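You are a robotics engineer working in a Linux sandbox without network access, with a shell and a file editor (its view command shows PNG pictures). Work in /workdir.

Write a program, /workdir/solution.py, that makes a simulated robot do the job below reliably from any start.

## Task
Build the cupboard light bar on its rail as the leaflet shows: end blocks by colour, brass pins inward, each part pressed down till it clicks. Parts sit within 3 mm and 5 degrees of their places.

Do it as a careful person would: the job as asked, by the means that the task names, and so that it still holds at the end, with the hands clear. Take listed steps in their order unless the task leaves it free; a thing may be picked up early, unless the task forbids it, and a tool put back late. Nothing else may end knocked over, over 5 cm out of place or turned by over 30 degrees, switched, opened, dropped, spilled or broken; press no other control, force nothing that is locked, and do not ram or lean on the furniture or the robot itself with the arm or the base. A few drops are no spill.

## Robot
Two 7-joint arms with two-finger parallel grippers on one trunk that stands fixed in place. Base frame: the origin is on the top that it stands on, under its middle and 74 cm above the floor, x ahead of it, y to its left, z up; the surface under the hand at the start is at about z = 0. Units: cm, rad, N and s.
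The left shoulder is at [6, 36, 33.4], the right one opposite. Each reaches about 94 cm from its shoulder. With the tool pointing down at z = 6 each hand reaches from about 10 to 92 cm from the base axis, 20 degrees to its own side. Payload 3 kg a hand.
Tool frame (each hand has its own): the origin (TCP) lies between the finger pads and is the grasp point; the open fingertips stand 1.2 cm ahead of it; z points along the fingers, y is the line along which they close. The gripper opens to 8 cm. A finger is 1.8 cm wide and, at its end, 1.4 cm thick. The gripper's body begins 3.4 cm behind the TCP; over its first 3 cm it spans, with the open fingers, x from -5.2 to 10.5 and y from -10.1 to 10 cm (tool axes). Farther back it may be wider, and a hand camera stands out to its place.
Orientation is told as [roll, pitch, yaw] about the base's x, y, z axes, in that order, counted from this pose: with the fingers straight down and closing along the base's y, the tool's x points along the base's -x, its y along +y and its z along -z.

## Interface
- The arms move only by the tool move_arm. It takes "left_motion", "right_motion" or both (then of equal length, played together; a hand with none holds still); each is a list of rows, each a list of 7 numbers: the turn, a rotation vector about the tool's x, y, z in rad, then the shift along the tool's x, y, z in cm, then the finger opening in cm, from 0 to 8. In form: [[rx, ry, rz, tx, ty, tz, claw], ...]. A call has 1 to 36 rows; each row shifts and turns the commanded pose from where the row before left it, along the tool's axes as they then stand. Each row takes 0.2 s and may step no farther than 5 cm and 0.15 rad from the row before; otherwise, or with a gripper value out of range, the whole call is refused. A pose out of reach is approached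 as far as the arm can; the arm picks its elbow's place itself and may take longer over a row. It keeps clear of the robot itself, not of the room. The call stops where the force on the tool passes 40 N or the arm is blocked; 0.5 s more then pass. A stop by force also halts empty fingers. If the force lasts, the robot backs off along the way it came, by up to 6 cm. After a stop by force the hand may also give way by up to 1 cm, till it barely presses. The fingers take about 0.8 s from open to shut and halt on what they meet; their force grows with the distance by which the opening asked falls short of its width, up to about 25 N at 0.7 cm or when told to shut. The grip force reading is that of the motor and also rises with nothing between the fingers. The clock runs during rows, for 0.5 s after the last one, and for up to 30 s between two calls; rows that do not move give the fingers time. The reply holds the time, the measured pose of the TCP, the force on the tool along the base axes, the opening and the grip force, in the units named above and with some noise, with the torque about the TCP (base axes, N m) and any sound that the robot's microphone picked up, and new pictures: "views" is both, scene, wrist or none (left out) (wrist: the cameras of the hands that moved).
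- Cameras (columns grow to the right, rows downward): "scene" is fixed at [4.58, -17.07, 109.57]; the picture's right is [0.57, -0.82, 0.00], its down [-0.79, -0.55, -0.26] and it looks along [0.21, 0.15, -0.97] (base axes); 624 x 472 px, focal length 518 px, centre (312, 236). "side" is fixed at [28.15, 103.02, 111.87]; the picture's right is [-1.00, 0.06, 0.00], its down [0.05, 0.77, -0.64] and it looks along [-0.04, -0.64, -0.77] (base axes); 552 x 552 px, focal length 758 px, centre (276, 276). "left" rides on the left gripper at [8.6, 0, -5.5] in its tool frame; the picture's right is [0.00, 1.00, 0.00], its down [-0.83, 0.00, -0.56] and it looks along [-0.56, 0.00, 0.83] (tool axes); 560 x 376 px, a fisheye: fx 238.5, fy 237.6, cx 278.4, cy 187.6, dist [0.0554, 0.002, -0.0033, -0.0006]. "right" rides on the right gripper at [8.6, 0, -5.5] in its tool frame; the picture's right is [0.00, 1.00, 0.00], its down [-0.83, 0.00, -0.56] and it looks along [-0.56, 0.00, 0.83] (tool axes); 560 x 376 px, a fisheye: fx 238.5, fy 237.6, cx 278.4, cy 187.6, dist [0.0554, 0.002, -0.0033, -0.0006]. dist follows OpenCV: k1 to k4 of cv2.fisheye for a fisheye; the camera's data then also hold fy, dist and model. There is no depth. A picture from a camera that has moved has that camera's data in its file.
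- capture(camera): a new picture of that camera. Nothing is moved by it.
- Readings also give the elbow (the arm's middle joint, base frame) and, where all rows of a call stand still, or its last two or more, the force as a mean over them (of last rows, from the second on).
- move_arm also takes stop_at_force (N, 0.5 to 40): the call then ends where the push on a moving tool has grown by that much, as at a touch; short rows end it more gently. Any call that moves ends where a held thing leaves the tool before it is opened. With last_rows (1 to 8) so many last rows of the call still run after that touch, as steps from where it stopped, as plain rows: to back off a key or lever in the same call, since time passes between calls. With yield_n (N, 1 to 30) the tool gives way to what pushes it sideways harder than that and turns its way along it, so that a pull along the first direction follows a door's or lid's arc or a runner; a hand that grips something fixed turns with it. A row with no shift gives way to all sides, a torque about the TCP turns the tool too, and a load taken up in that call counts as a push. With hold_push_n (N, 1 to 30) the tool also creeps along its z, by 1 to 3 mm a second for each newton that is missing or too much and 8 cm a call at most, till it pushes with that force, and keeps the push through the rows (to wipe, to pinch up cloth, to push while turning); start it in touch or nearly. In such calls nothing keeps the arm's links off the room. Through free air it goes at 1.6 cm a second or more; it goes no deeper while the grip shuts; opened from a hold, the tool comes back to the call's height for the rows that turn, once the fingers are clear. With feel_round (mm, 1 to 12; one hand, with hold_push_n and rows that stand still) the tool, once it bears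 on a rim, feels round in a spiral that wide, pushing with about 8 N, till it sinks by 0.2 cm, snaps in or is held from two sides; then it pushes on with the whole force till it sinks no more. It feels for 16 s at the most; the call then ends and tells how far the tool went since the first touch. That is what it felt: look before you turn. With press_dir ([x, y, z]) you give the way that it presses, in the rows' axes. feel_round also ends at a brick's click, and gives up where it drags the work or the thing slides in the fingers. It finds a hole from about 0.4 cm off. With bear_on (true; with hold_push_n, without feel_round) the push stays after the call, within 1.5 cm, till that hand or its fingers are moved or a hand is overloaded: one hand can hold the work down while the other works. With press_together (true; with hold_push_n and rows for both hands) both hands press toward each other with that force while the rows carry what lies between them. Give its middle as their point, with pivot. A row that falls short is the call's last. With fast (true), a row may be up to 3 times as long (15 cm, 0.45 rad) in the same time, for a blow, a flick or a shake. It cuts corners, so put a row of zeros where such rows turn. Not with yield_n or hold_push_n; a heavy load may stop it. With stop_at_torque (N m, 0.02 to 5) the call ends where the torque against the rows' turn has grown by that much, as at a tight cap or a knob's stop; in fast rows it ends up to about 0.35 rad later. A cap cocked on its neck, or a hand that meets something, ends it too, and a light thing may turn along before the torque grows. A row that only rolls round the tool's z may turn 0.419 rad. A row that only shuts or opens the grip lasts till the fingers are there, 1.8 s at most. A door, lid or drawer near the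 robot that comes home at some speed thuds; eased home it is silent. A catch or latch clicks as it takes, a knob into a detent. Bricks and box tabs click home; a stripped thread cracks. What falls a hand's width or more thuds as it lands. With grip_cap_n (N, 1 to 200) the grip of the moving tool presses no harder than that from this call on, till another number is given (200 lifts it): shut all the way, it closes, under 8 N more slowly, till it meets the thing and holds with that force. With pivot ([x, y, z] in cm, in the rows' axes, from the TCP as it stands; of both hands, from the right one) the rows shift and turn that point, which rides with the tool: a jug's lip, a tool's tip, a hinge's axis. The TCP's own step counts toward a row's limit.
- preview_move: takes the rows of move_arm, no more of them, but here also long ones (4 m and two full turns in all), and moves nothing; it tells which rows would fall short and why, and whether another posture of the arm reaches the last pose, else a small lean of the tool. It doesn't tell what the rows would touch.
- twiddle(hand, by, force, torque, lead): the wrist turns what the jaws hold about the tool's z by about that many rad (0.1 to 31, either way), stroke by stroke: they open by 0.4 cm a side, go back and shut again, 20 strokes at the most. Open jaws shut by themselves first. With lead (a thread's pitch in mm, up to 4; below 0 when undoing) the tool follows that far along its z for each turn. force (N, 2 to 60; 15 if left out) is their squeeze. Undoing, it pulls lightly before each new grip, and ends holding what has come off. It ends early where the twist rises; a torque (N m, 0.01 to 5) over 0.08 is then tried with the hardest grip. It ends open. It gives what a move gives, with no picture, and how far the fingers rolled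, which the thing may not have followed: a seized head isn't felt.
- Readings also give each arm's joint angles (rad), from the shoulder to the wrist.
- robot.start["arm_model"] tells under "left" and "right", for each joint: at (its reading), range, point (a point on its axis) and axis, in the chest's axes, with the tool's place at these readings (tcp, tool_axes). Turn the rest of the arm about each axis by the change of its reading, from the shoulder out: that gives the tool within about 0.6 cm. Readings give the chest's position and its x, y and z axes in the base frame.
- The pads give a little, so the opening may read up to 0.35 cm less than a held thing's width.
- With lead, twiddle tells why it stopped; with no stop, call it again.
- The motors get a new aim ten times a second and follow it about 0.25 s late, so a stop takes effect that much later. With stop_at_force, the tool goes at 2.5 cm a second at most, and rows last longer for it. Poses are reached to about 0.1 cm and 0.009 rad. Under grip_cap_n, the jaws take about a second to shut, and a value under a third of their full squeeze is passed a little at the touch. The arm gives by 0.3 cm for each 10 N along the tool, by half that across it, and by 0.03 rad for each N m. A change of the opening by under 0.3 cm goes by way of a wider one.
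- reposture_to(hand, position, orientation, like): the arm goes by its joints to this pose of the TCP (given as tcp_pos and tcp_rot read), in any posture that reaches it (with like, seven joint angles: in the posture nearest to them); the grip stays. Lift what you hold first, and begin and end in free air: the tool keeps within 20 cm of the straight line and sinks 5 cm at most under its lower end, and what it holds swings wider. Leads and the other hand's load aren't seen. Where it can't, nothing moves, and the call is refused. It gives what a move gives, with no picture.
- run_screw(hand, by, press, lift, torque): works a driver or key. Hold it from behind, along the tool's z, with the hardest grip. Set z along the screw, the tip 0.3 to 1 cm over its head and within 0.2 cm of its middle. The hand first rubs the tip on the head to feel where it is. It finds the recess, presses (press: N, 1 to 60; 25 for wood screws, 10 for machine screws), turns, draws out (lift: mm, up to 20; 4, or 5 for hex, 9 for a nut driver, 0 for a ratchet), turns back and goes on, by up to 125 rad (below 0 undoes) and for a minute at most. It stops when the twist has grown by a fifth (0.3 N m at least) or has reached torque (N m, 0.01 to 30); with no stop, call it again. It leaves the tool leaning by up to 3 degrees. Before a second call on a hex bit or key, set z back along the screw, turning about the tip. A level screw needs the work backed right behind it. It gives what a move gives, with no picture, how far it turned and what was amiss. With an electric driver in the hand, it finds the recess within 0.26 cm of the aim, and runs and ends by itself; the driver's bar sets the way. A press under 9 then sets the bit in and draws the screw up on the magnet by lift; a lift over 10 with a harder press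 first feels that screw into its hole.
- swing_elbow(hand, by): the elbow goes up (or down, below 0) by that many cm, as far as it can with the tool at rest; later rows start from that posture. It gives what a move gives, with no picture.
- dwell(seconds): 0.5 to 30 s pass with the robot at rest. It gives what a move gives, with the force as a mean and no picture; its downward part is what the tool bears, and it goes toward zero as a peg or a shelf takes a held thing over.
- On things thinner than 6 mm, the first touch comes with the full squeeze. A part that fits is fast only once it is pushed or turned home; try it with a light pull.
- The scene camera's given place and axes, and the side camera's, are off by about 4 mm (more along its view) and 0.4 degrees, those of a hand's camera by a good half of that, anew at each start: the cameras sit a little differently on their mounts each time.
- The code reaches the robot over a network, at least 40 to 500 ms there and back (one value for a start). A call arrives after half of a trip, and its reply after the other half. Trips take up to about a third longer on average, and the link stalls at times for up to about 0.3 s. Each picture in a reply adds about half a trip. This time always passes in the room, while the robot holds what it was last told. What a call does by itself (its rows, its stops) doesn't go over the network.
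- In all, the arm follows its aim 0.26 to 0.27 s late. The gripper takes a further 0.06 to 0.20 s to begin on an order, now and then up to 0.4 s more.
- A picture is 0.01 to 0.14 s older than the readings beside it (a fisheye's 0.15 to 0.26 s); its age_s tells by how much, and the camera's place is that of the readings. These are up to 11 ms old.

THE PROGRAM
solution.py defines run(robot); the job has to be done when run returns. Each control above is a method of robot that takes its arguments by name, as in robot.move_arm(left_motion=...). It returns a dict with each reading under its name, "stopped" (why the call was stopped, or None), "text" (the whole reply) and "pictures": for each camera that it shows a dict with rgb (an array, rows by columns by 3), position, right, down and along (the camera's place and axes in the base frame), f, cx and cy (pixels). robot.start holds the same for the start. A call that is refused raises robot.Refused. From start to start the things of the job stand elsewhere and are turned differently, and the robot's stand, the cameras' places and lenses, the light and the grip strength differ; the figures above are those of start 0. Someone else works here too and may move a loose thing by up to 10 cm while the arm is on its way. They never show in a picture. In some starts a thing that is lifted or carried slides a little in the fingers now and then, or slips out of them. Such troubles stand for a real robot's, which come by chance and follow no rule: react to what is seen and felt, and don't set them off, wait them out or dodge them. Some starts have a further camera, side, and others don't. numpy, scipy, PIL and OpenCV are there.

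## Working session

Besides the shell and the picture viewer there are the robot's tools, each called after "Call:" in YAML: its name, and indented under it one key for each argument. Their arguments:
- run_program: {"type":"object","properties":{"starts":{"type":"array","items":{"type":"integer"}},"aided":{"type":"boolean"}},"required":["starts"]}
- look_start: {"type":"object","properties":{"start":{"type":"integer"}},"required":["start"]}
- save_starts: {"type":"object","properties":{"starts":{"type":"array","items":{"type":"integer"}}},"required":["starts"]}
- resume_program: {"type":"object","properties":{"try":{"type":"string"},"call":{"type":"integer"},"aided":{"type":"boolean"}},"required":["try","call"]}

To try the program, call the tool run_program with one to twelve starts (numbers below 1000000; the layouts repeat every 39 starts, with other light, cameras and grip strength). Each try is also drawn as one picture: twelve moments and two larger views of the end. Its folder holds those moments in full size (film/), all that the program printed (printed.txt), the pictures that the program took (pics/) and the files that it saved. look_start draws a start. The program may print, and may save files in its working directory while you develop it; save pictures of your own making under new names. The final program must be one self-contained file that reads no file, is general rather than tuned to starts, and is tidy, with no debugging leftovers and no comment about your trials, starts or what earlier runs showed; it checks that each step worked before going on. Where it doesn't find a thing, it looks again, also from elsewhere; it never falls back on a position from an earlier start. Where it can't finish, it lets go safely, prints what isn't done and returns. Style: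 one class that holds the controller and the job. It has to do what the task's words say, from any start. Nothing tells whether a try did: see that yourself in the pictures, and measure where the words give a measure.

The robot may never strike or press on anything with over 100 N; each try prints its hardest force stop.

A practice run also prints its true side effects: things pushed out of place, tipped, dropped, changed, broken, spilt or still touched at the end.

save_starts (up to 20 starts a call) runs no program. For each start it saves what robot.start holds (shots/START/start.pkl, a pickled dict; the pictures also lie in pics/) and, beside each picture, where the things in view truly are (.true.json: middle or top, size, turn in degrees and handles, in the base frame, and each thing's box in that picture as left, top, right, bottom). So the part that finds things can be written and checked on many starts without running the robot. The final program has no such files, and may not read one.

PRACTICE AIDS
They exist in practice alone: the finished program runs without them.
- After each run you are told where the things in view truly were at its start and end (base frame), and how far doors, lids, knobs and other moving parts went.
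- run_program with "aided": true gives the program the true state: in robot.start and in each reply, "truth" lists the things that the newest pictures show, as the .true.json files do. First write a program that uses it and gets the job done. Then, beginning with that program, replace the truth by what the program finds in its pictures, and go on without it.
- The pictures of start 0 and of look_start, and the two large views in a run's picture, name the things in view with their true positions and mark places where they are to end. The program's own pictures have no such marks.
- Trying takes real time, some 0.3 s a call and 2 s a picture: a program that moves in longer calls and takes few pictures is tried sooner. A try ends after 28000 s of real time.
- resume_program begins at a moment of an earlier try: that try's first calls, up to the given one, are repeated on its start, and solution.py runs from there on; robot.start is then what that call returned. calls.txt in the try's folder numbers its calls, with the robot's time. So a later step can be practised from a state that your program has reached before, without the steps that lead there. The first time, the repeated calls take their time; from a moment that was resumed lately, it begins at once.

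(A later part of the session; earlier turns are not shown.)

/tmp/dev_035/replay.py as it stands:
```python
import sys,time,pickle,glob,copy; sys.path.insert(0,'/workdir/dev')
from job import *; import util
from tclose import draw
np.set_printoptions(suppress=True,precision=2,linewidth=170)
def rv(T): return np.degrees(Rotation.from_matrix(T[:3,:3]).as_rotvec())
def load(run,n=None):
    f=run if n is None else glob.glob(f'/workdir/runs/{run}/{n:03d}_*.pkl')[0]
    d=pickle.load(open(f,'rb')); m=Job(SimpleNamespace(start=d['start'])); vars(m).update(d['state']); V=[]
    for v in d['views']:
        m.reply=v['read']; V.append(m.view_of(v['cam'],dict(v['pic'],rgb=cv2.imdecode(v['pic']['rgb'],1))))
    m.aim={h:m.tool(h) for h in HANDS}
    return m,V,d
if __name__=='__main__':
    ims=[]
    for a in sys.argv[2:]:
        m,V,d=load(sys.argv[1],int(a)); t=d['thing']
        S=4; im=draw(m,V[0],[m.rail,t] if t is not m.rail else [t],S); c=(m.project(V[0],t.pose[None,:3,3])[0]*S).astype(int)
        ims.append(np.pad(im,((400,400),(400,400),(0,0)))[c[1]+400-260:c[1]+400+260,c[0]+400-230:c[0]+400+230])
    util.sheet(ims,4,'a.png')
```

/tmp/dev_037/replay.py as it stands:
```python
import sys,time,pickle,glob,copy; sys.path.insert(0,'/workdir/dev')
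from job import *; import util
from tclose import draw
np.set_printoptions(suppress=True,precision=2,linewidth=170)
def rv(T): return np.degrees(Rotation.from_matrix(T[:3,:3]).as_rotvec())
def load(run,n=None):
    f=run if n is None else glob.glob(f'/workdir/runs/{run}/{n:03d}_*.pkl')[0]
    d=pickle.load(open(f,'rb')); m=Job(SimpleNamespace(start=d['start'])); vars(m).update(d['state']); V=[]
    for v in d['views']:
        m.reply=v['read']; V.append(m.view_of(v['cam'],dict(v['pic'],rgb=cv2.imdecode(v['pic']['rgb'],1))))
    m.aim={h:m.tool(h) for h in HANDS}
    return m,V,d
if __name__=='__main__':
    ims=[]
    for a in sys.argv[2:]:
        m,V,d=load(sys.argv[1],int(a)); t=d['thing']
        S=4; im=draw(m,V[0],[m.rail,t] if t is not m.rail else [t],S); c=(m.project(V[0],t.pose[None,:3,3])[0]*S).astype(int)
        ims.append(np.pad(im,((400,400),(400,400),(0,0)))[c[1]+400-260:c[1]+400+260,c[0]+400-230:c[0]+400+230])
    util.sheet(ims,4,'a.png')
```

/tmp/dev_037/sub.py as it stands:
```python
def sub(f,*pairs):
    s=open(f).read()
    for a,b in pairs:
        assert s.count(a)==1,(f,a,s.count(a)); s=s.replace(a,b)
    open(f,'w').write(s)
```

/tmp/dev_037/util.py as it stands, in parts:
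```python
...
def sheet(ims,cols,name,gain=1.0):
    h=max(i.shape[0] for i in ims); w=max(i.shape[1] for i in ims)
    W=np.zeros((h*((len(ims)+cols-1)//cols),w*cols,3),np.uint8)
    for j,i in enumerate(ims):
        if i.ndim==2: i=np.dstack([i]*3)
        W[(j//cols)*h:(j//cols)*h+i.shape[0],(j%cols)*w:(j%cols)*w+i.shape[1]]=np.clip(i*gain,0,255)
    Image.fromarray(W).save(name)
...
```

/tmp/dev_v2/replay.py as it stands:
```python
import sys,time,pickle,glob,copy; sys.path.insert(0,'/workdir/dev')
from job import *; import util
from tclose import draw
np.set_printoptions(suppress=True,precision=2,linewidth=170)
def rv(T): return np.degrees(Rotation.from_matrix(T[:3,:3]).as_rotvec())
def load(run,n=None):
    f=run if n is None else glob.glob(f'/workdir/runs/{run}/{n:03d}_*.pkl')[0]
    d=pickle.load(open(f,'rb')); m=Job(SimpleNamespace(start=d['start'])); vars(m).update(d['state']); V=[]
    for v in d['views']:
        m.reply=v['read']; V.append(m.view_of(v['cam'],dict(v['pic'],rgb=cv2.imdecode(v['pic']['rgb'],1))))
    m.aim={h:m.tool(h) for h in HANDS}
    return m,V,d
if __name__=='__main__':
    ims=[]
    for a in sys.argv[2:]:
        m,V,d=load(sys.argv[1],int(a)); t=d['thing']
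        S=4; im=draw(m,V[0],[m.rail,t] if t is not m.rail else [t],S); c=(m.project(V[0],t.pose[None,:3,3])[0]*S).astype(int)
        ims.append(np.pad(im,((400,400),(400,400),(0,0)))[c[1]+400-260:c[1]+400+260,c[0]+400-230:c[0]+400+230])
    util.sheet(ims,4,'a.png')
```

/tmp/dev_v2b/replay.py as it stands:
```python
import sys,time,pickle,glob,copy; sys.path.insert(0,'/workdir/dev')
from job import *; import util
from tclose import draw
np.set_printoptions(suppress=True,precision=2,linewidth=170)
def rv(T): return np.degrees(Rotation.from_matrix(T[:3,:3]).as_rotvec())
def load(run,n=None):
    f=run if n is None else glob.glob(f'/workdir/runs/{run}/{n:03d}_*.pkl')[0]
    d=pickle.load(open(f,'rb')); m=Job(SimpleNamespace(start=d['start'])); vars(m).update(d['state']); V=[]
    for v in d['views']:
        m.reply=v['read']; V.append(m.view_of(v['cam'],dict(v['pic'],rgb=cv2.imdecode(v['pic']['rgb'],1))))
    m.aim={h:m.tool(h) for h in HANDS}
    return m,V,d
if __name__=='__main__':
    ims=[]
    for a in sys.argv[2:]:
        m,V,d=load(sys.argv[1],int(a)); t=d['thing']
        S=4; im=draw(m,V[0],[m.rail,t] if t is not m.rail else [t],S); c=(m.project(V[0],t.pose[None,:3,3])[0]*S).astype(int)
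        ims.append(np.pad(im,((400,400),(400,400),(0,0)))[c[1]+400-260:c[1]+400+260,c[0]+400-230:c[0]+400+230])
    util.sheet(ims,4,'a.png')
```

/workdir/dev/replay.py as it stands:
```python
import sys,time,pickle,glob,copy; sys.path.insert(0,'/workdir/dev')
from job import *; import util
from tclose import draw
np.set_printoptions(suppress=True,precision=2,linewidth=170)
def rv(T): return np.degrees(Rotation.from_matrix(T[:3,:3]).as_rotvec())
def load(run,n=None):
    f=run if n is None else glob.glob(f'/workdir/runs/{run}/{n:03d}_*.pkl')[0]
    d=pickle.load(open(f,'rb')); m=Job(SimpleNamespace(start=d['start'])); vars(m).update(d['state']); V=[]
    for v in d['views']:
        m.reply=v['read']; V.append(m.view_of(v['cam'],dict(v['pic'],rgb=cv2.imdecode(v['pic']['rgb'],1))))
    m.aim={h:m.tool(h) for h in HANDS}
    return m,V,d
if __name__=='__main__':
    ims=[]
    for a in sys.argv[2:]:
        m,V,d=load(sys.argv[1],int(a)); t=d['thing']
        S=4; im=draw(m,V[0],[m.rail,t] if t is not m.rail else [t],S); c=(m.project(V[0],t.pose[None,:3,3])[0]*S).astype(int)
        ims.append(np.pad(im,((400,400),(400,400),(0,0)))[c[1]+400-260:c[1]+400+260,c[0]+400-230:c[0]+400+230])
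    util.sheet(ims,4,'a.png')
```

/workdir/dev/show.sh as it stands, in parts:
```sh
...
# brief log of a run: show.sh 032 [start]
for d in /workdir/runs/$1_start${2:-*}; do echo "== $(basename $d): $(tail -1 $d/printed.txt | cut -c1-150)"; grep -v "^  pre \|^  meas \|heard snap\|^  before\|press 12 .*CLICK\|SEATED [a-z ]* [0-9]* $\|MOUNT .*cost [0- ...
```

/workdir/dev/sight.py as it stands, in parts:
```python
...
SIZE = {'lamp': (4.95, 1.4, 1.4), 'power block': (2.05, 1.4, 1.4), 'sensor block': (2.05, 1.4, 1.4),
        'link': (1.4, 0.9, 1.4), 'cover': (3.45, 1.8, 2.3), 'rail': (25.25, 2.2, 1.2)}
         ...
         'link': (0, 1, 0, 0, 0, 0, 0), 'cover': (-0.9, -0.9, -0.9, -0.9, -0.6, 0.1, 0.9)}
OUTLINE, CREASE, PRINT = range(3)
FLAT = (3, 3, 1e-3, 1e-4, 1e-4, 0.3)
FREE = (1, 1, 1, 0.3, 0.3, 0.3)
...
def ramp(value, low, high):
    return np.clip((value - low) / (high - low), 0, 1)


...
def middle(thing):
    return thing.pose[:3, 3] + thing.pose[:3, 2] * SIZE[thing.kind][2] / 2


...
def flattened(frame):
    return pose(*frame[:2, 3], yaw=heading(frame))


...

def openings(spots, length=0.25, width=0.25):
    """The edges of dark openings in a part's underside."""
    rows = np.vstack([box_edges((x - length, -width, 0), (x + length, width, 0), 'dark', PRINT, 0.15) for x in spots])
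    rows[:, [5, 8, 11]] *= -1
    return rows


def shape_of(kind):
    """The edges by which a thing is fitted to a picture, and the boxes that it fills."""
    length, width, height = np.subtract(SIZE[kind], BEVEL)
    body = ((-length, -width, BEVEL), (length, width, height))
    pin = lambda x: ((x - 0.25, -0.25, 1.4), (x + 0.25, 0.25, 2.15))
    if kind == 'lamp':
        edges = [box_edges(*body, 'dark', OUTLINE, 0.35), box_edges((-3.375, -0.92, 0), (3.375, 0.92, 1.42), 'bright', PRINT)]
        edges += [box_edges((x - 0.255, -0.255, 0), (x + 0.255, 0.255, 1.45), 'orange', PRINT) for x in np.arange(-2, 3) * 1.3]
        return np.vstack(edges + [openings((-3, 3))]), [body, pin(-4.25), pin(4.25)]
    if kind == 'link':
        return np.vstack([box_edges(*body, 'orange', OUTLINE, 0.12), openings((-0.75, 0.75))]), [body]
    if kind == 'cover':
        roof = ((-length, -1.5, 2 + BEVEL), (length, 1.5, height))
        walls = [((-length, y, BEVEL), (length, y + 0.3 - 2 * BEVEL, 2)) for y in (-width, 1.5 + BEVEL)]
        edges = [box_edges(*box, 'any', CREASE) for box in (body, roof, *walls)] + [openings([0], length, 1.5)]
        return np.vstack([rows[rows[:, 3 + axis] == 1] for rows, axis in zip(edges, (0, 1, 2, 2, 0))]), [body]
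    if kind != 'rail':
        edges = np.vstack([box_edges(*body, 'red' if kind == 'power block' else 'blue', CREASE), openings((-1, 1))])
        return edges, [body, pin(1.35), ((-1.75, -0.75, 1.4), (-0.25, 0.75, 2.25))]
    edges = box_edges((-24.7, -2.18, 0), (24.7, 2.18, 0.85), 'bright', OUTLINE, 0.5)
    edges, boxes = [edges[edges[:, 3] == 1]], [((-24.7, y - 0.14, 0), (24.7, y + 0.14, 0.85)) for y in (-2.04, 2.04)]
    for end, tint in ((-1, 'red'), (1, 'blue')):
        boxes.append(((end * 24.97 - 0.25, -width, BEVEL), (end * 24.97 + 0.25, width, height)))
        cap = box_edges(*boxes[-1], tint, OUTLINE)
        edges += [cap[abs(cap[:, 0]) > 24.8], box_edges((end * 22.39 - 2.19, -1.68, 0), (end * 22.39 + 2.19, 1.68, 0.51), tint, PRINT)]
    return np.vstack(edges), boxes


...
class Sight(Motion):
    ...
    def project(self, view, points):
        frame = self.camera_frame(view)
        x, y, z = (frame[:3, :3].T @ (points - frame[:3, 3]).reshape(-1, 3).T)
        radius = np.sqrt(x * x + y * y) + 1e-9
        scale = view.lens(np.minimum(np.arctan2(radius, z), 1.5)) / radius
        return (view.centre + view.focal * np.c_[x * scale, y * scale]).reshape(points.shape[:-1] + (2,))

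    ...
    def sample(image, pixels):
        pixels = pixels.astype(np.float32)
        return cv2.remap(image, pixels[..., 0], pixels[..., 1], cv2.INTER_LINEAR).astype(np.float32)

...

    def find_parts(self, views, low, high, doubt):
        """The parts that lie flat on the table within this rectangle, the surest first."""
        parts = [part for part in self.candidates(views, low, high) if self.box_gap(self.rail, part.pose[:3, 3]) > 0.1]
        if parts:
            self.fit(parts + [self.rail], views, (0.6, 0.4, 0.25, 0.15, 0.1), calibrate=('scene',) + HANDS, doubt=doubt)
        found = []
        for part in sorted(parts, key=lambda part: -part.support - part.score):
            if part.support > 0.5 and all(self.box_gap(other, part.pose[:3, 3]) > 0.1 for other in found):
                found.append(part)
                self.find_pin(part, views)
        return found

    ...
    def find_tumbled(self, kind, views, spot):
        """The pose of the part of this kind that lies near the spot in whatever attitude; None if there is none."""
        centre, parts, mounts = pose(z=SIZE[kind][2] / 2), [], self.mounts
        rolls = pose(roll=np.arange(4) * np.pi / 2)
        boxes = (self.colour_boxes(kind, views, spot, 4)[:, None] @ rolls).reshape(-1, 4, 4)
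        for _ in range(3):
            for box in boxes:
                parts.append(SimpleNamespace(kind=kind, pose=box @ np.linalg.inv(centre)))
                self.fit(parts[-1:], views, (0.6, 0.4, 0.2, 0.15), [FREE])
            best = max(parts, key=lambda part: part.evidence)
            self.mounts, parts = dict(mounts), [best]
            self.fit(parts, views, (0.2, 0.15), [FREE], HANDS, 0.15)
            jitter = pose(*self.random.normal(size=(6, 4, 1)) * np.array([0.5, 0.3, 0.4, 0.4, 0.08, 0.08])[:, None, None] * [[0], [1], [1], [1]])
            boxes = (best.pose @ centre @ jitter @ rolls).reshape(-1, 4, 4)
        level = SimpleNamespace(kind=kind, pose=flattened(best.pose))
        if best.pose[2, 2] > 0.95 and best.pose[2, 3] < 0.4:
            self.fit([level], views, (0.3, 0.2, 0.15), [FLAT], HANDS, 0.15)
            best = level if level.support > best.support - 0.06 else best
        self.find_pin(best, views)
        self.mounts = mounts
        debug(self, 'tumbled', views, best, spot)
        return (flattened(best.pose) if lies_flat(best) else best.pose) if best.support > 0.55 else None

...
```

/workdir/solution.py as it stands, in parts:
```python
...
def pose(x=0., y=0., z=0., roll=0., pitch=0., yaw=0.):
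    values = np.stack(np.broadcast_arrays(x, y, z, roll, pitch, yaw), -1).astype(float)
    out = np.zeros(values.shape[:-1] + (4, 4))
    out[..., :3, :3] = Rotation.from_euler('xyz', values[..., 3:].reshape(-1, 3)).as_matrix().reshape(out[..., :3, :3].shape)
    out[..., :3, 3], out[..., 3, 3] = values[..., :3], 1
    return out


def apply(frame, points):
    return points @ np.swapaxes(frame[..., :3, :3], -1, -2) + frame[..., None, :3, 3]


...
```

View /workdir/dev/a.png

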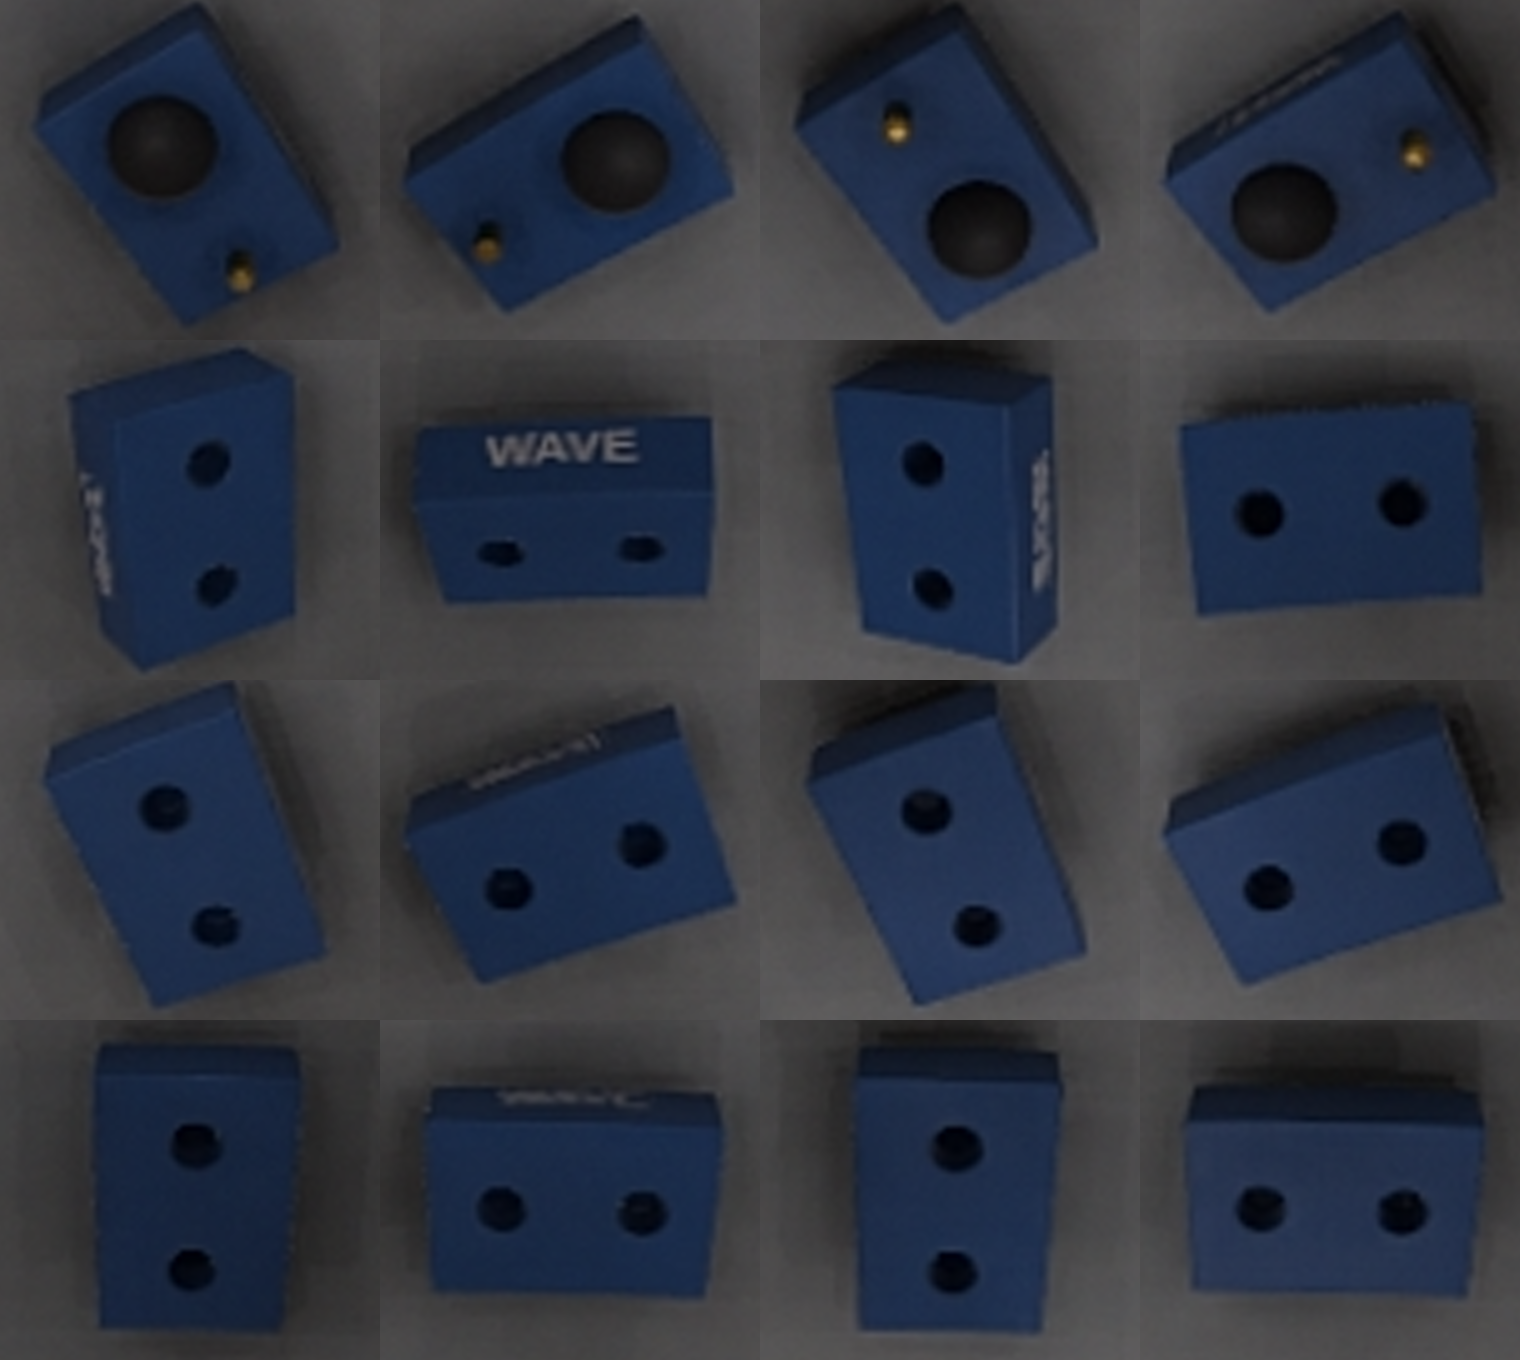

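```bash
cd /workdir/runs; grep -H "tumbled" */log.txt | sed 's/\/log.txt//' | grep -v 041_start33 | awk '{print}' | sed 's/spot \[[^]]*\]//' | cut -c1-170 | tail -70; cd ../dev; cat clear.py sits.py toss.py build.py
```

```text
032_start5:  251 tumbled #3 lamp views 4  middle [27.8  -9.32  1.64] up [-0.   -0.35  0.94] yaw 90 sup 0.98 ev 328
032_start5:  428 tumbled #6 lamp views 4  middle [19.93 -8.48  0.66] up [-0.   -0.02  1.  ] yaw 90 sup 0.99 ev 333
032_start5:  1294 tumbled #46 link views 2  middle [11.24 25.05  0.61] up [0.01 0.08 1.  ] yaw 21 sup 0.99 ev 79
032_start5:  1888 tumbled #67 cover views 4  middle [56.68 -3.33  5.05] up [-0.87 -0.48  0.05] yaw -180 sup 0.40 ev -58
032_start5:  1911 tumbled #68 cover views 4  middle [51.43 -6.87  1.24] up [-0.    0.13  0.99] yaw 90 sup 0.44 ev -23
032_start8:  889 tumbled #41 link views 3  middle [21.33 32.9   0.73] up [-0.02 -0.14  0.99] yaw 2 sup 0.82 ev 78
032_start8:  1035 tumbled #44 link views 3  middle [21.03 35.27  0.73] up [-0.02  0.02  1.  ] yaw -35 sup 0.86 ev 87
033_start23:  349 tumbled #6 link views 4  middle [48.   51.77  0.7 ] up [-0.  0.  1.] yaw 90 sup 1.00 ev 160
035_start10:  186 tumbled #3 lamp views 4  middle [37.41  3.73  0.7 ] up [-0.  0.  1.] yaw -90 sup 0.97 ev 316
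035_start30:  213 tumbled #3 lamp views 4  middle [39.77  9.45  0.7 ] up [-0. -0.  1.] yaw 65 sup 0.99 ev 334
035_start6:  560 tumbled #18 lamp views 4  middle [39.24 46.36  3.27] up [0.01 0.01 1.  ] yaw 70 sup 0.87 ev 227
035_start6:  580 tumbled #19 cover views 3  middle [54.74 64.42  4.25] up [-0.99 -0.13  0.11] yaw 43 sup 0.44 ev -40
035_start6:  609 tumbled #20 cover views 4  middle [52.76 43.01  3.92] up [ 0.94 -0.02  0.35] yaw 1 sup 0.30 ev -146
035_start6:  757 tumbled #23 cover views 4  middle [44.77 63.76  1.15] up [0. 0. 1.] yaw -56 sup 0.88 ev 230
035_start6:  791 tumbled #24 lamp views 4  middle [26.04 51.71  1.14] up [-0.    0.01  1.  ] yaw 90 sup 0.95 ev 307
037_start20:  626 tumbled #26 link views 4  middle [ 42.61 -20.64   0.7 ] up [-0.  0.  1.] yaw -105 sup 1.00 ev 160
037_start22:  1221 tumbled #44 link views 4  middle [30.76 38.02  0.7 ] up [-0. -0.  1.] yaw -31 sup 0.88 ev 100
037_start30:  852 tumbled #31 link views 4  middle [49.54 38.66  0.7 ] up [-0. -0.  1.] yaw 97 sup 0.97 ev 151
037_start30:  1803 tumbled #54 cover views 4  middle [21.    6.68  1.15] up [ 0. -0.  1.] yaw 67 sup 0.81 ev 177
037_start30:  2078 tumbled #62 cover views 4  middle [21.02  6.69  1.15] up [-0.  0.  1.] yaw -113 sup 0.81 ev 225
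037_start30:  2346 tumbled #70 cover views 4  middle [21.02  6.68  1.15] up [ 0. -0.  1.] yaw 67 sup 0.84 ev 192
037_start30:  2655 tumbled #80 cover views 4  middle [21.02  6.69  1.15] up [ 0. -0.  1.] yaw 67 sup 0.85 ev 251
041_start27:  452 tumbled #18 power block views 4  middle [37.96 36.16  0.7 ] up [ 0. -0.  1.] yaw 90 sup 0.96 ev 193
041_start27:  622 tumbled #24 sensor block views 4  middle [ 40.79 -17.45   0.7 ] up [-0. -0.  1.] yaw 107 sup 1.00 ev 180
041_start28:  975 tumbled #47 cover views 4  middle [43.49 24.46  1.15] up [0. 0. 1.] yaw -17 sup 0.91 ev 233

def run(robot):
    m = LightBar(robot); done = []; bad = 0
    for _ in range(14):
        try:
            if m.stale: m.let_go(); m.survey()
            if m.rail_goal is not None or any(not lies_flat(p) for p in m.loose): m.next_step(); continue
            near = lambda p: min(np.hypot(p.pose[0, 3] - 6, abs(p.pose[1, 3]) - 36), 99)
            hard = [p for p in m.loose if not any(p is d for d in done) and (p.detours or near(p) < 19.5)]
            if not hard: print('CLEAR'); return
            part = min(hard, key=near); plans = m.part_plans([part]); best = next(plans, None)
            if best and best.purpose == MOUNTING:
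                debug(m, 'plan', best); done.append(part); continue
            m.carry_out(chain([best] if best else [], plans))
        except (RuntimeError, robot.Refused) as e:
            debug(m, 'setback', e); m.stale = True; bad += 1
            if bad >= 2: break
    print('NOT CLEAR')


def run(robot):
    d = _pk.load(open('/workdir/runs/037_start18/048_pre.pkl', 'rb'))
    robot.start['arm_model'] = d['start']['arm_model']
    m = LightBar(robot); vars(m).update(d['state']); m.clicks = len(m.seated); m.busy = min(HANDS, key=lambda h: m.tool(h)[2, 3])
    m.survey()
    real = list(m.seated)
    for fake in [SimpleNamespace(kind='cover', place=m.free_places('cover')[0], pose=m.rail.pose @ m.free_places('cover')[0], refusals=[], detours=[], doubts=0)]:
        m.seated.append(fake)
        plan = m.approach(m.plans(SLIDING, [(fake, fake.pose[None], 0)]))
        print('fake', m.still_seated(fake, plan.hand))
    for u in (-20, 20):
        m.seated = list(real); m.clicks = 0
        m.secure(SimpleNamespace(kind='link', place=pose(u)))
        print(len(m.seated))

def run(robot):
    m = LightBar(robot); rng = np.random.default_rng(int(robot.start['left_tcp_pos'][0] * 100) + int(robot.start['time']))
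    for h in HANDS: m.park(h)
    def truths():
        m.park('right'); out = {}
        for c in ('scene', 'right'):
            for t in robot.capture(camera=c)['truth']: out[tuple(t['centre'])] = t
        return list(out.values())
    T = truths(); m.survey() if robot.start['time'] == 0 else None
    rail = [t for t in T if t['name'] == 'light rail'][0]; rx, ry = rail['centre'][:2]
    h = 'right'; m.field = None
    def go(P):
        q, good = m.postures(h, P[None]); c = np.where(good, m.strain(h, q), np.inf)
        return np.isfinite(c.min()) and m.travel(h, q[c.argmin()])
    for rnd in range(3):
        done = 0
        for t in rng.permutation([t for t in T if t is not rail and t['name'] != 'light rail']):
            x, y, z = t['centre']
            if not (17 < x < 47 and -14 < y < (30 if x > 27 else 16)) or done >= 8 or abs(x - rx) < 0.5 and t['tilt'] == 0: continue
            yaw = np.radians(t['yaw']); yaw = wrap(2 * yaw) / 2
            if not go(pose(x, y, 38, yaw=yaw) @ DOWN): continue
            m.set_fingers(h, {'link piece': 4, 'opal cover': 5.4}.get(t['name'], 4.6))
            m.move(h, [pose(x, y, 7, yaw=yaw) @ DOWN]); ok = m.move(h, [pose(x, y, max(1.6, t['foot_top_z'][0] + 1.7), yaw=yaw) @ DOWN], step=.6, stop_at_force=6)
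            m.set_fingers(h, 0); m.move(h, [raised(m.aim[h], 9)], step=2)
            if m.reply[h + '_opening'] > .5:
                on = rng.random() < .35; X = rx + rng.uniform(-2.5, 2.5) if on else rng.choice([rng.uniform(19, 24), rng.uniform(35, 41), rng.uniform(35, 41)]); Y = rng.uniform(-6, 20)
                roll = rng.choice([-1, 1]) * rng.uniform(.5, 1.1); pitch = rng.uniform(-.3, .5); yw = rng.uniform(-.7, .7)
                P = pose(X, Y, 0, roll, pitch, yw) @ DOWN; c, r = m.hand_balls(P, 5); P = raised(P, 4.5 - (c[:, 2] - r).min())
                m.move(h, [pose(X, Y, 14, yaw=yw) @ DOWN, raised(P, 3), P]); m.set_fingers(h, 6); done += 1
                m.move(h, [pose(X, Y, 16, yaw=yw) @ DOWN])
            m.move(h, [raised(m.aim[h], 38 - m.aim[h][2, 3])])
        T = truths()
        views = [m.look(c) for c in ('scene',) + HANDS]
        rows = ((-10, 0, (36, 12, -12, -34)), (6, -np.pi / 2, (40, 14)), (6, np.pi / 2, (-14, -38)), (24, np.pi, (34, 0, -32)))
        views += m.gaze([(rx + dx, ry + dy, CLUTTER_HEIGHT + 7, facing) for dx, facing, column in rows for dy in column])
        m.find_wall(views); m.rail = m.find_rail(views) or m.rail; m.loose = []; m.map_room(views)
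        _keep(m, 'wide', views, truth=T)
        for t in T:
            x, y, z = t['centre']
            if t['name'] != 'light rail' and (t['tilt'] > 3 or t['foot_top_z'][0] > .2 and abs(x - rx) > .15):
                print(rnd, t['name'], t['centre'], t['yaw'], t['tilt'], t['foot_top_z'])
                _keep(m, 'close', m.gaze([(x - 8 * np.cos(a), y - 8 * np.sin(a), 18, a) for a in np.arange(4) * np.pi / 2]), truth=t)
        for hh in HANDS: m.park(hh)
        m.field = None
"""Merges the mixins into one class; with 'final', strips the debug hooks."""
import re,sys
final='final' in sys.argv
heads,inits,bodies=[],[],[]
for name in ('motion','sight','plan','job'):
    s=open(f'/workdir/dev/{name}.py').read().split('#--\n')[-1]
    head,body=re.split(r'^class .*:\n',s,flags=re.M)
    m=re.match(r'    def __init__\(self, robot\):\n((?:        .*\n)+)\n',body)
    inits.append(m.group(1).replace('        super().__init__(robot)\n','')); bodies.append(body[m.end():].rstrip()+'\n'); heads.append(head)
consts,funcs=[],[]
for h in heads:
    i=h.find('\ndef '); consts.append((h if i<0 else h[:i]).strip()); funcs+=[h[i:].strip()] if i>=0 else []
titles=['Arms','Sight','Planning','The job']
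out='\n\n'.join(consts)+'\n\n\n'+'\n\n\n'.join(funcs)+'\n\n\nclass LightBar:\n    """Builds the cupboard light bar on its rail."""\n\n    def __init__(self, robot):\n'+''.join(inits)+''.join(f'\n    # {t}\n\n{b}' for t,b in zip(titles,bodies))
out=out.replace('def debug(*args):\n    pass\n\n\n','')
if final: out=re.sub(r'^ *debug\(.*\n','',out,flags=re.M).replace('Refused as error:','Refused:')
else: out+=open('/workdir/dev/dbg.py').read()
out+='\n\ndef run(robot):\n    LightBar(robot).run()\n'
if not final:
    for extra in [a for a in sys.argv[1:] if a.endswith('.py')]: out+=open(extra).read()
open('/workdir/solution.py','w').write(out); compile(out,'s','exec'); print(len(out.split('\n')),'lines')
```

```bash
cd /workdir/dev; cat ttumb.py; ls /workdir/runs/*/*close.pkl | awk -F/ '{print $4}' | uniq -c; for r in $(ls /workdir/runs/*/*close.pkl | awk -F/ '{print $4}' | uniq); do echo $r; cat ../runs/$r/printed.txt | head -40; done
```

```text
from replay import *
KIND={'light rail':'rail','lamp module':'lamp','power block':'power block','sensor block':'sensor block','link piece':'link','opal cover':'cover'}
fs=sorted(glob.glob('/workdir/runs/0*_start*/*_close.pkl')); ims=[]
for k in list(map(int,sys.argv[1:])) or range(len(fs)):
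    m,V,d=load(fs[k]); t=d['truth']; kind=KIND[t['name']]; t0=time.time()
    p=m.find_tumbled(kind,V,np.array(t['centre'])+(1,-1,0))
    h={'lamp':2.15,'power block':2.25,'sensor block':2.25}.get(kind,SIZE[kind][2])
    c=apply(p.pose,np.array([[0,0,h/2]]))[0]
    print(k,kind,'tilt %d/%d'%(np.degrees(np.arccos(p.pose[2,2])),t['tilt']),'yaw %d'%(np.degrees(wrap(2*(heading(p.pose)-np.radians(t['yaw']))))/2),'err',c-t['centre'],'sup %.2f ev %d rival %d'%(p.support,p.evidence,p.rival),'%.1fs'%(time.time()-t0))
     11 018_start2
      6 018_start7
      6 018_start8
018_start2
0 opal cover [32.9, -1.0, 1.7] -89.0 158 [0.0, 3.5]
1 lamp module [27.5, 9.5, 1.8] -177.0 9 [0.0, 3.7]
1 link piece [33.7, -1.0, 1.4] -90.0 19 [0.4, 2.3]
1 opal cover [39.3, 21.8, 2.0] -22.0 164 [0.0, 4.1]
1 opal cover [33.2, -1.1, 1.6] -90.0 161 [0.0, 3.3]
2 lamp module [39.6, 9.6, 1.2] -68.0 133 [-0.5, 3.0]
2 lamp module [28.4, 0.1, 2.7] 141.0 21 [0.0, 5.4]
2 link piece [34.3, -1.0, 1.3] -90.0 15 [0.4, 2.2]
2 link piece [37.2, -1.8, 2.2] -57.0 73 [0.9, 3.5]
2 opal cover [35.7, 7.0, 2.0] 19.0 141 [-0.1, 4.0]
2 opal cover [33.8, -1.2, 1.5] -90.0 165 [0.0, 3.1]
018_start7
0 lamp module [27.2, 10.6, 1.9] 169.0 0 [0.8, 2.9]
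0 opal cover [34.1, 10.1, 2.0] 76.0 138 [-0.1, 4.1]
0 opal cover [29.1, 14.8, 4.1] 0.0 83 [0.5, 7.7]
1 lamp module [25.4, -6.8, 1.7] 122.0 10 [0.0, 3.4]
2 opal cover [22.4, 7.2, 1.2] -177.0 180 [0.0, 2.3]
2 opal cover [29.8, 10.6, 2.0] 8.0 0 [0.8, 3.1]
018_start8
0 lamp module [18.0, 15.3, 1.4] -163.0 90 [0.0, 2.8]
0 lamp module [27.0, -1.6, 2.0] -165.0 9 [0.2, 3.8]
0 power block [37.0, 11.6, 1.4] 158.0 90 [0.0, 2.8]
1 lamp module [18.1, 15.3, 1.4] -163.0 90 [0.0, 2.8]
2 lamp module [18.1, 15.3, 1.4] -163.0 90 [0.0, 2.8]
2 lamp module [23.8, -4.3, 1.9] 112.0 84 [0.0, 3.8]
```

```bash
cd /workdir/dev; cat > v1.py <<'E'
from replay import *
fs=sorted(glob.glob('/workdir/runs/0*_start*/*_close.pkl')); ims=[]
for k in (5,8,17,19):
    m,V,d=load(fs[k]); t=d['truth']; print(t)
    for v in V:
        S=4 if t['name']!='lamp module' else 2.2; im=cv2.resize(np.clip(v.rgb*1.5,0,255).astype(np.uint8),None,fx=S,fy=S,interpolation=cv2.INTER_CUBIC); c=(m.project(v,np.array([t['centre']]))[0]*S).astype(int)
        ims.append(np.pad(im,((400,400),(400,400),(0,0)))[c[1]+400-170:c[1]+400+170,c[0]+400-190:c[0]+400+190])
util.sheet(ims,4,'a.png')
E
python v1.py
```

```text
{'name': 'lamp module', 'centre': [39.6, 9.6, 1.2], 'size': [9.9, 2.8, 2.1], 'yaw': -68.0, 'tilt': 133, 'foot_top_z': [-0.5, 3.0]}
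{'name': 'link piece', 'centre': [37.2, -1.8, 2.2], 'size': [2.8, 1.8, 1.4], 'yaw': -57.0, 'tilt': 73, 'foot_top_z': [0.9, 3.5]}
{'name': 'lamp module', 'centre': [18.0, 15.3, 1.4], 'size': [9.9, 2.8, 2.1], 'yaw': -163.0, 'tilt': 90, 'foot_top_z': [0.0, 2.8]}
{'name': 'power block', 'centre': [37.0, 11.6, 1.4], 'size': [4.1, 2.8, 2.2], 'yaw': 158.0, 'tilt': 90, 'foot_top_z': [0.0, 2.8]}
```

View /workdir/dev/a.png

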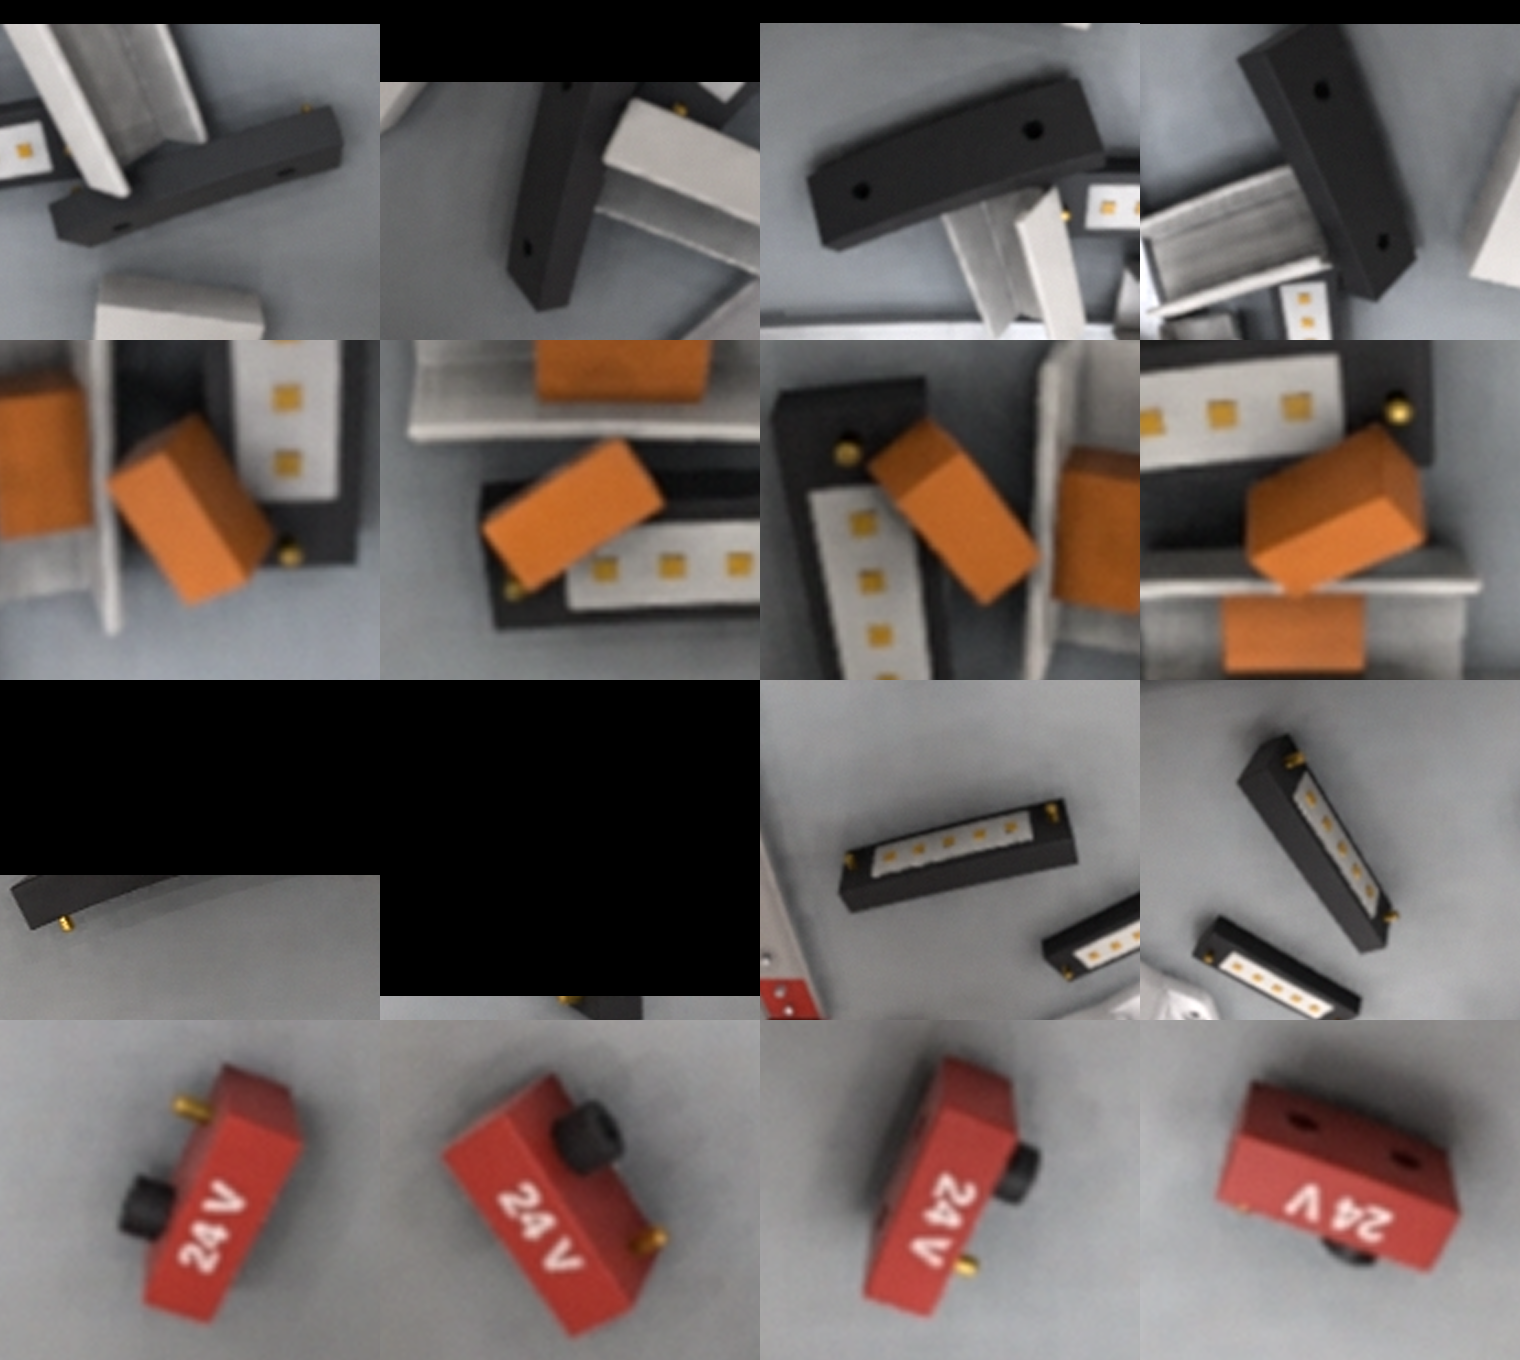

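```bash
cd /workdir/dev; mkdir -p /tmp/dev_041; cp *.py /tmp/dev_041/; cp ../solution.py /tmp/solution_041.py; cat > ed.py <<'E'
from sub import sub
sub('sight.py',
("def openings(spots, length=0.25, width=0.25):", "def openings(spots, length=0.34, width=0.34):"),
("OUTLINE, CREASE, PRINT = range(3)\n", "# How far from the middle the two holes in a part's foot lie.\nHOLES = {'lamp': 3, 'power block': 1, 'sensor block': 1, 'link': 0.75}\nOUTLINE, CREASE, PRINT = range(3)\n"),
("    pin = lambda x: ((x - 0.25, -0.25, 1.4), (x + 0.25, 0.25, 2.15))\n", "    pin = lambda x: ((x - 0.25, -0.25, 1.4), (x + 0.25, 0.25, 2.15))\n    holes = openings(np.multiply((-1, 1), HOLES.get(kind, 0)))\n"),
("edges + [openings((-3, 3))]", "edges + [holes]"),
("openings((-0.75, 0.75))]", "holes]"),
("openings((-1, 1))]", "holes]"),
("    def find_parts(self, views", '''    def find_foot(self, part, views):
        """Turns the frame of a link or a block over if that puts its foot where two dark holes are seen, or away from a face without."""
        if part.kind != 'link' and 'block' not in part.kind:
            return
        ring = np.array([(np.cos(turn), np.sin(turn), 0) for turn in np.arange(12) * np.pi / 6])
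        rings = np.array([ring * radius + (end * HOLES[part.kind], 0, 0) for radius in (0.1, 0.55) for end in (1, -1)])
        frames, votes = [part.pose, part.pose @ pose(z=SIZE[part.kind][2], roll=np.pi)], [0, 0]
        for view, (index, frame) in product(views, enumerate(frames)):
            ray, pixels = frame[:3, 3] - view.frame[:3, 3], self.project(view, apply(frame, rings))
            facing = ray @ frame[:3, 2] / np.linalg.norm(ray)
            if facing > 0.2 and self.sample(view.free, pixels).min() > 0.99:
                inner, outer = np.median(self.sample(view.rgb, pixels).max(2), 1).reshape(2, 2)
                votes[index] += facing * (ramp((inner / (outer + 1)).max(), 0.9, 0.6) - 0.5)
        part.pose, part.votes = frames[np.argmax(votes)], votes

    def find_parts(self, views'''),
("        level = SimpleNamespace(kind=kind, pose=flattened(best.pose))\n", "        self.find_foot(best, views)\n        level = SimpleNamespace(kind=kind, pose=flattened(best.pose))\n"),
)
E
python ed.py; cat > t1.py <<'E'
from replay import *
import sight
sight.debug=lambda m,w,v,b,s: print('   sup %.2f ev %d'%(b.support,b.evidence), np.array(getattr(b,'votes',[])), end=' ')
for run,n in [('041_start33',n) for n in (18,21,25,28,31,34,37,40,43,46,52,58)]+[('041_start27',18),('041_start27',24),('037_start20',26),('037_start22',44),('037_start30',31),('032_start8',41),('032_start8',44)]:
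    m,V,d=load(run,n); t=d['thing']; m.loose=[p for p in m.loose if np.linalg.norm(middle(p)-middle(t))>1]
    p=m.find_tumbled(t.kind,V,d['spot'])
    print(run,n,t.kind,None if p is None else (p[2,:3], middle(SimpleNamespace(kind=t.kind,pose=p))), 'was', t.pose[2,:3])
E
time python t1.py
```

```text
   sup 0.76 ev 110 [] 041_start33 18 sensor block (array([0., 0., 1.]), array([ 43.65, -22.7 ,   0.7 ])) was [ 0. -0.  1.]
   sup 0.91 ev 176 [1.54 0.  ] 041_start33 21 sensor block (array([ 0.04, -0.48, -0.87]), array([ 44.34, -16.77,   1.3 ])) was [ 0.04 -0.48 -0.87]
   sup 0.84 ev 169 [1.78 0.  ] 041_start33 25 sensor block (array([-0.01, -0.  , -1.  ]), array([ 44.31, -17.14,   1.43])) was [-0.01 -0.01 -1.  ]
   sup 0.95 ev 217 [1.78 0.  ] 041_start33 28 sensor block (array([-0., -0., -1.]), array([ 46.21, -17.12,   1.46])) was [-0.02 -0.    1.  ]
   sup 0.99 ev 202 [1.78 0.  ] 041_start33 31 sensor block (array([-0.  ,  0.01, -1.  ]), array([18.1 , -6.68,  1.38])) was [-0.01 -0.01  1.  ]
   sup 0.92 ev 206 [1.78 0.  ] 041_start33 34 sensor block (array([-0.  , -0.01, -1.  ]), array([ 40.  , -18.8 ,   1.52])) was [-0.01  0.02  1.  ]
   sup 0.86 ev 169 [1.78 0.  ] 041_start33 37 sensor block (array([ 0.01,  0.01, -1.  ]), array([19.98, -6.9 ,  1.48])) was [ 0.   -0.01  1.  ]
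   sup 0.81 ev 145 [1.78 0.  ] 041_start33 40 sensor block (array([-0.01,  0.01, -1.  ]), array([ 40.02, -18.73,   1.35])) was [-0.01 -0.    1.  ]
   sup 0.97 ev 195 [1.78 0.  ] 041_start33 43 sensor block (array([-0.  , -0.01, -1.  ]), array([19.94, -6.61,  1.36])) was [-0.01  0.02  1.  ]
   sup 0.83 ev 165 [1.78 0.  ] 041_start33 46 sensor block (array([-0., -0., -1.]), array([ 39.95, -18.81,   1.44])) was [0. 0. 1.]
   sup 0.88 ev 187 [1.78 0.  ] 041_start33 52 sensor block (array([-0.01, -0.  , -1.  ]), array([ 40.01, -18.87,   1.39])) was [-0.01 -0.   -1.  ]
   sup 0.90 ev 190 [1.78 0.  ] 041_start33 58 sensor block (array([-0.  ,  0.01, -1.  ]), array([ 40.  , -18.89,   1.31])) was [-0.   -0.01  1.  ]
   sup 0.96 ev 194 [] 041_start27 18 power block (array([0., 0., 1.]), array([37.96, 36.16,  0.7 ])) was [ 0. -0.  1.]
   sup 1.00 ev 180 [] 041_start27 24 sensor block (array([0., 0., 1.]), array([ 40.79, -17.45,   0.7 ])) was [-0. -0.  1.]
   sup 1.00 ev 160 [] 037_start20 26 link (array([0., 0., 1.]), array([ 42.61, -20.64,   0.7 ])) was [-0.  0.  1.]
   sup 0.89 ev 102 [] 037_start22 44 link (array([-0.,  0.,  1.]), array([30.76, 38.02,  0.7 ])) was [-0. -0.  1.]
   sup 0.97 ev 150 [] 037_start30 31 link (array([0., 0., 1.]), array([49.54, 38.66,  0.7 ])) was [-0. -0.  1.]
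   sup 0.80 ev 73 [] 032_start8 41 link (array([0., 0., 1.]), array([21.34, 32.92,  0.7 ])) was [-0.02 -0.14  0.99]
   sup 0.85 ev 83 [] 032_start8 44 link (array([0., 0., 1.]), array([21.03, 35.27,  0.7 ])) was [-0.02  0.02  1.  ]
real	1m5.707s
user	1m10.933s
sys	0m0.723s
```

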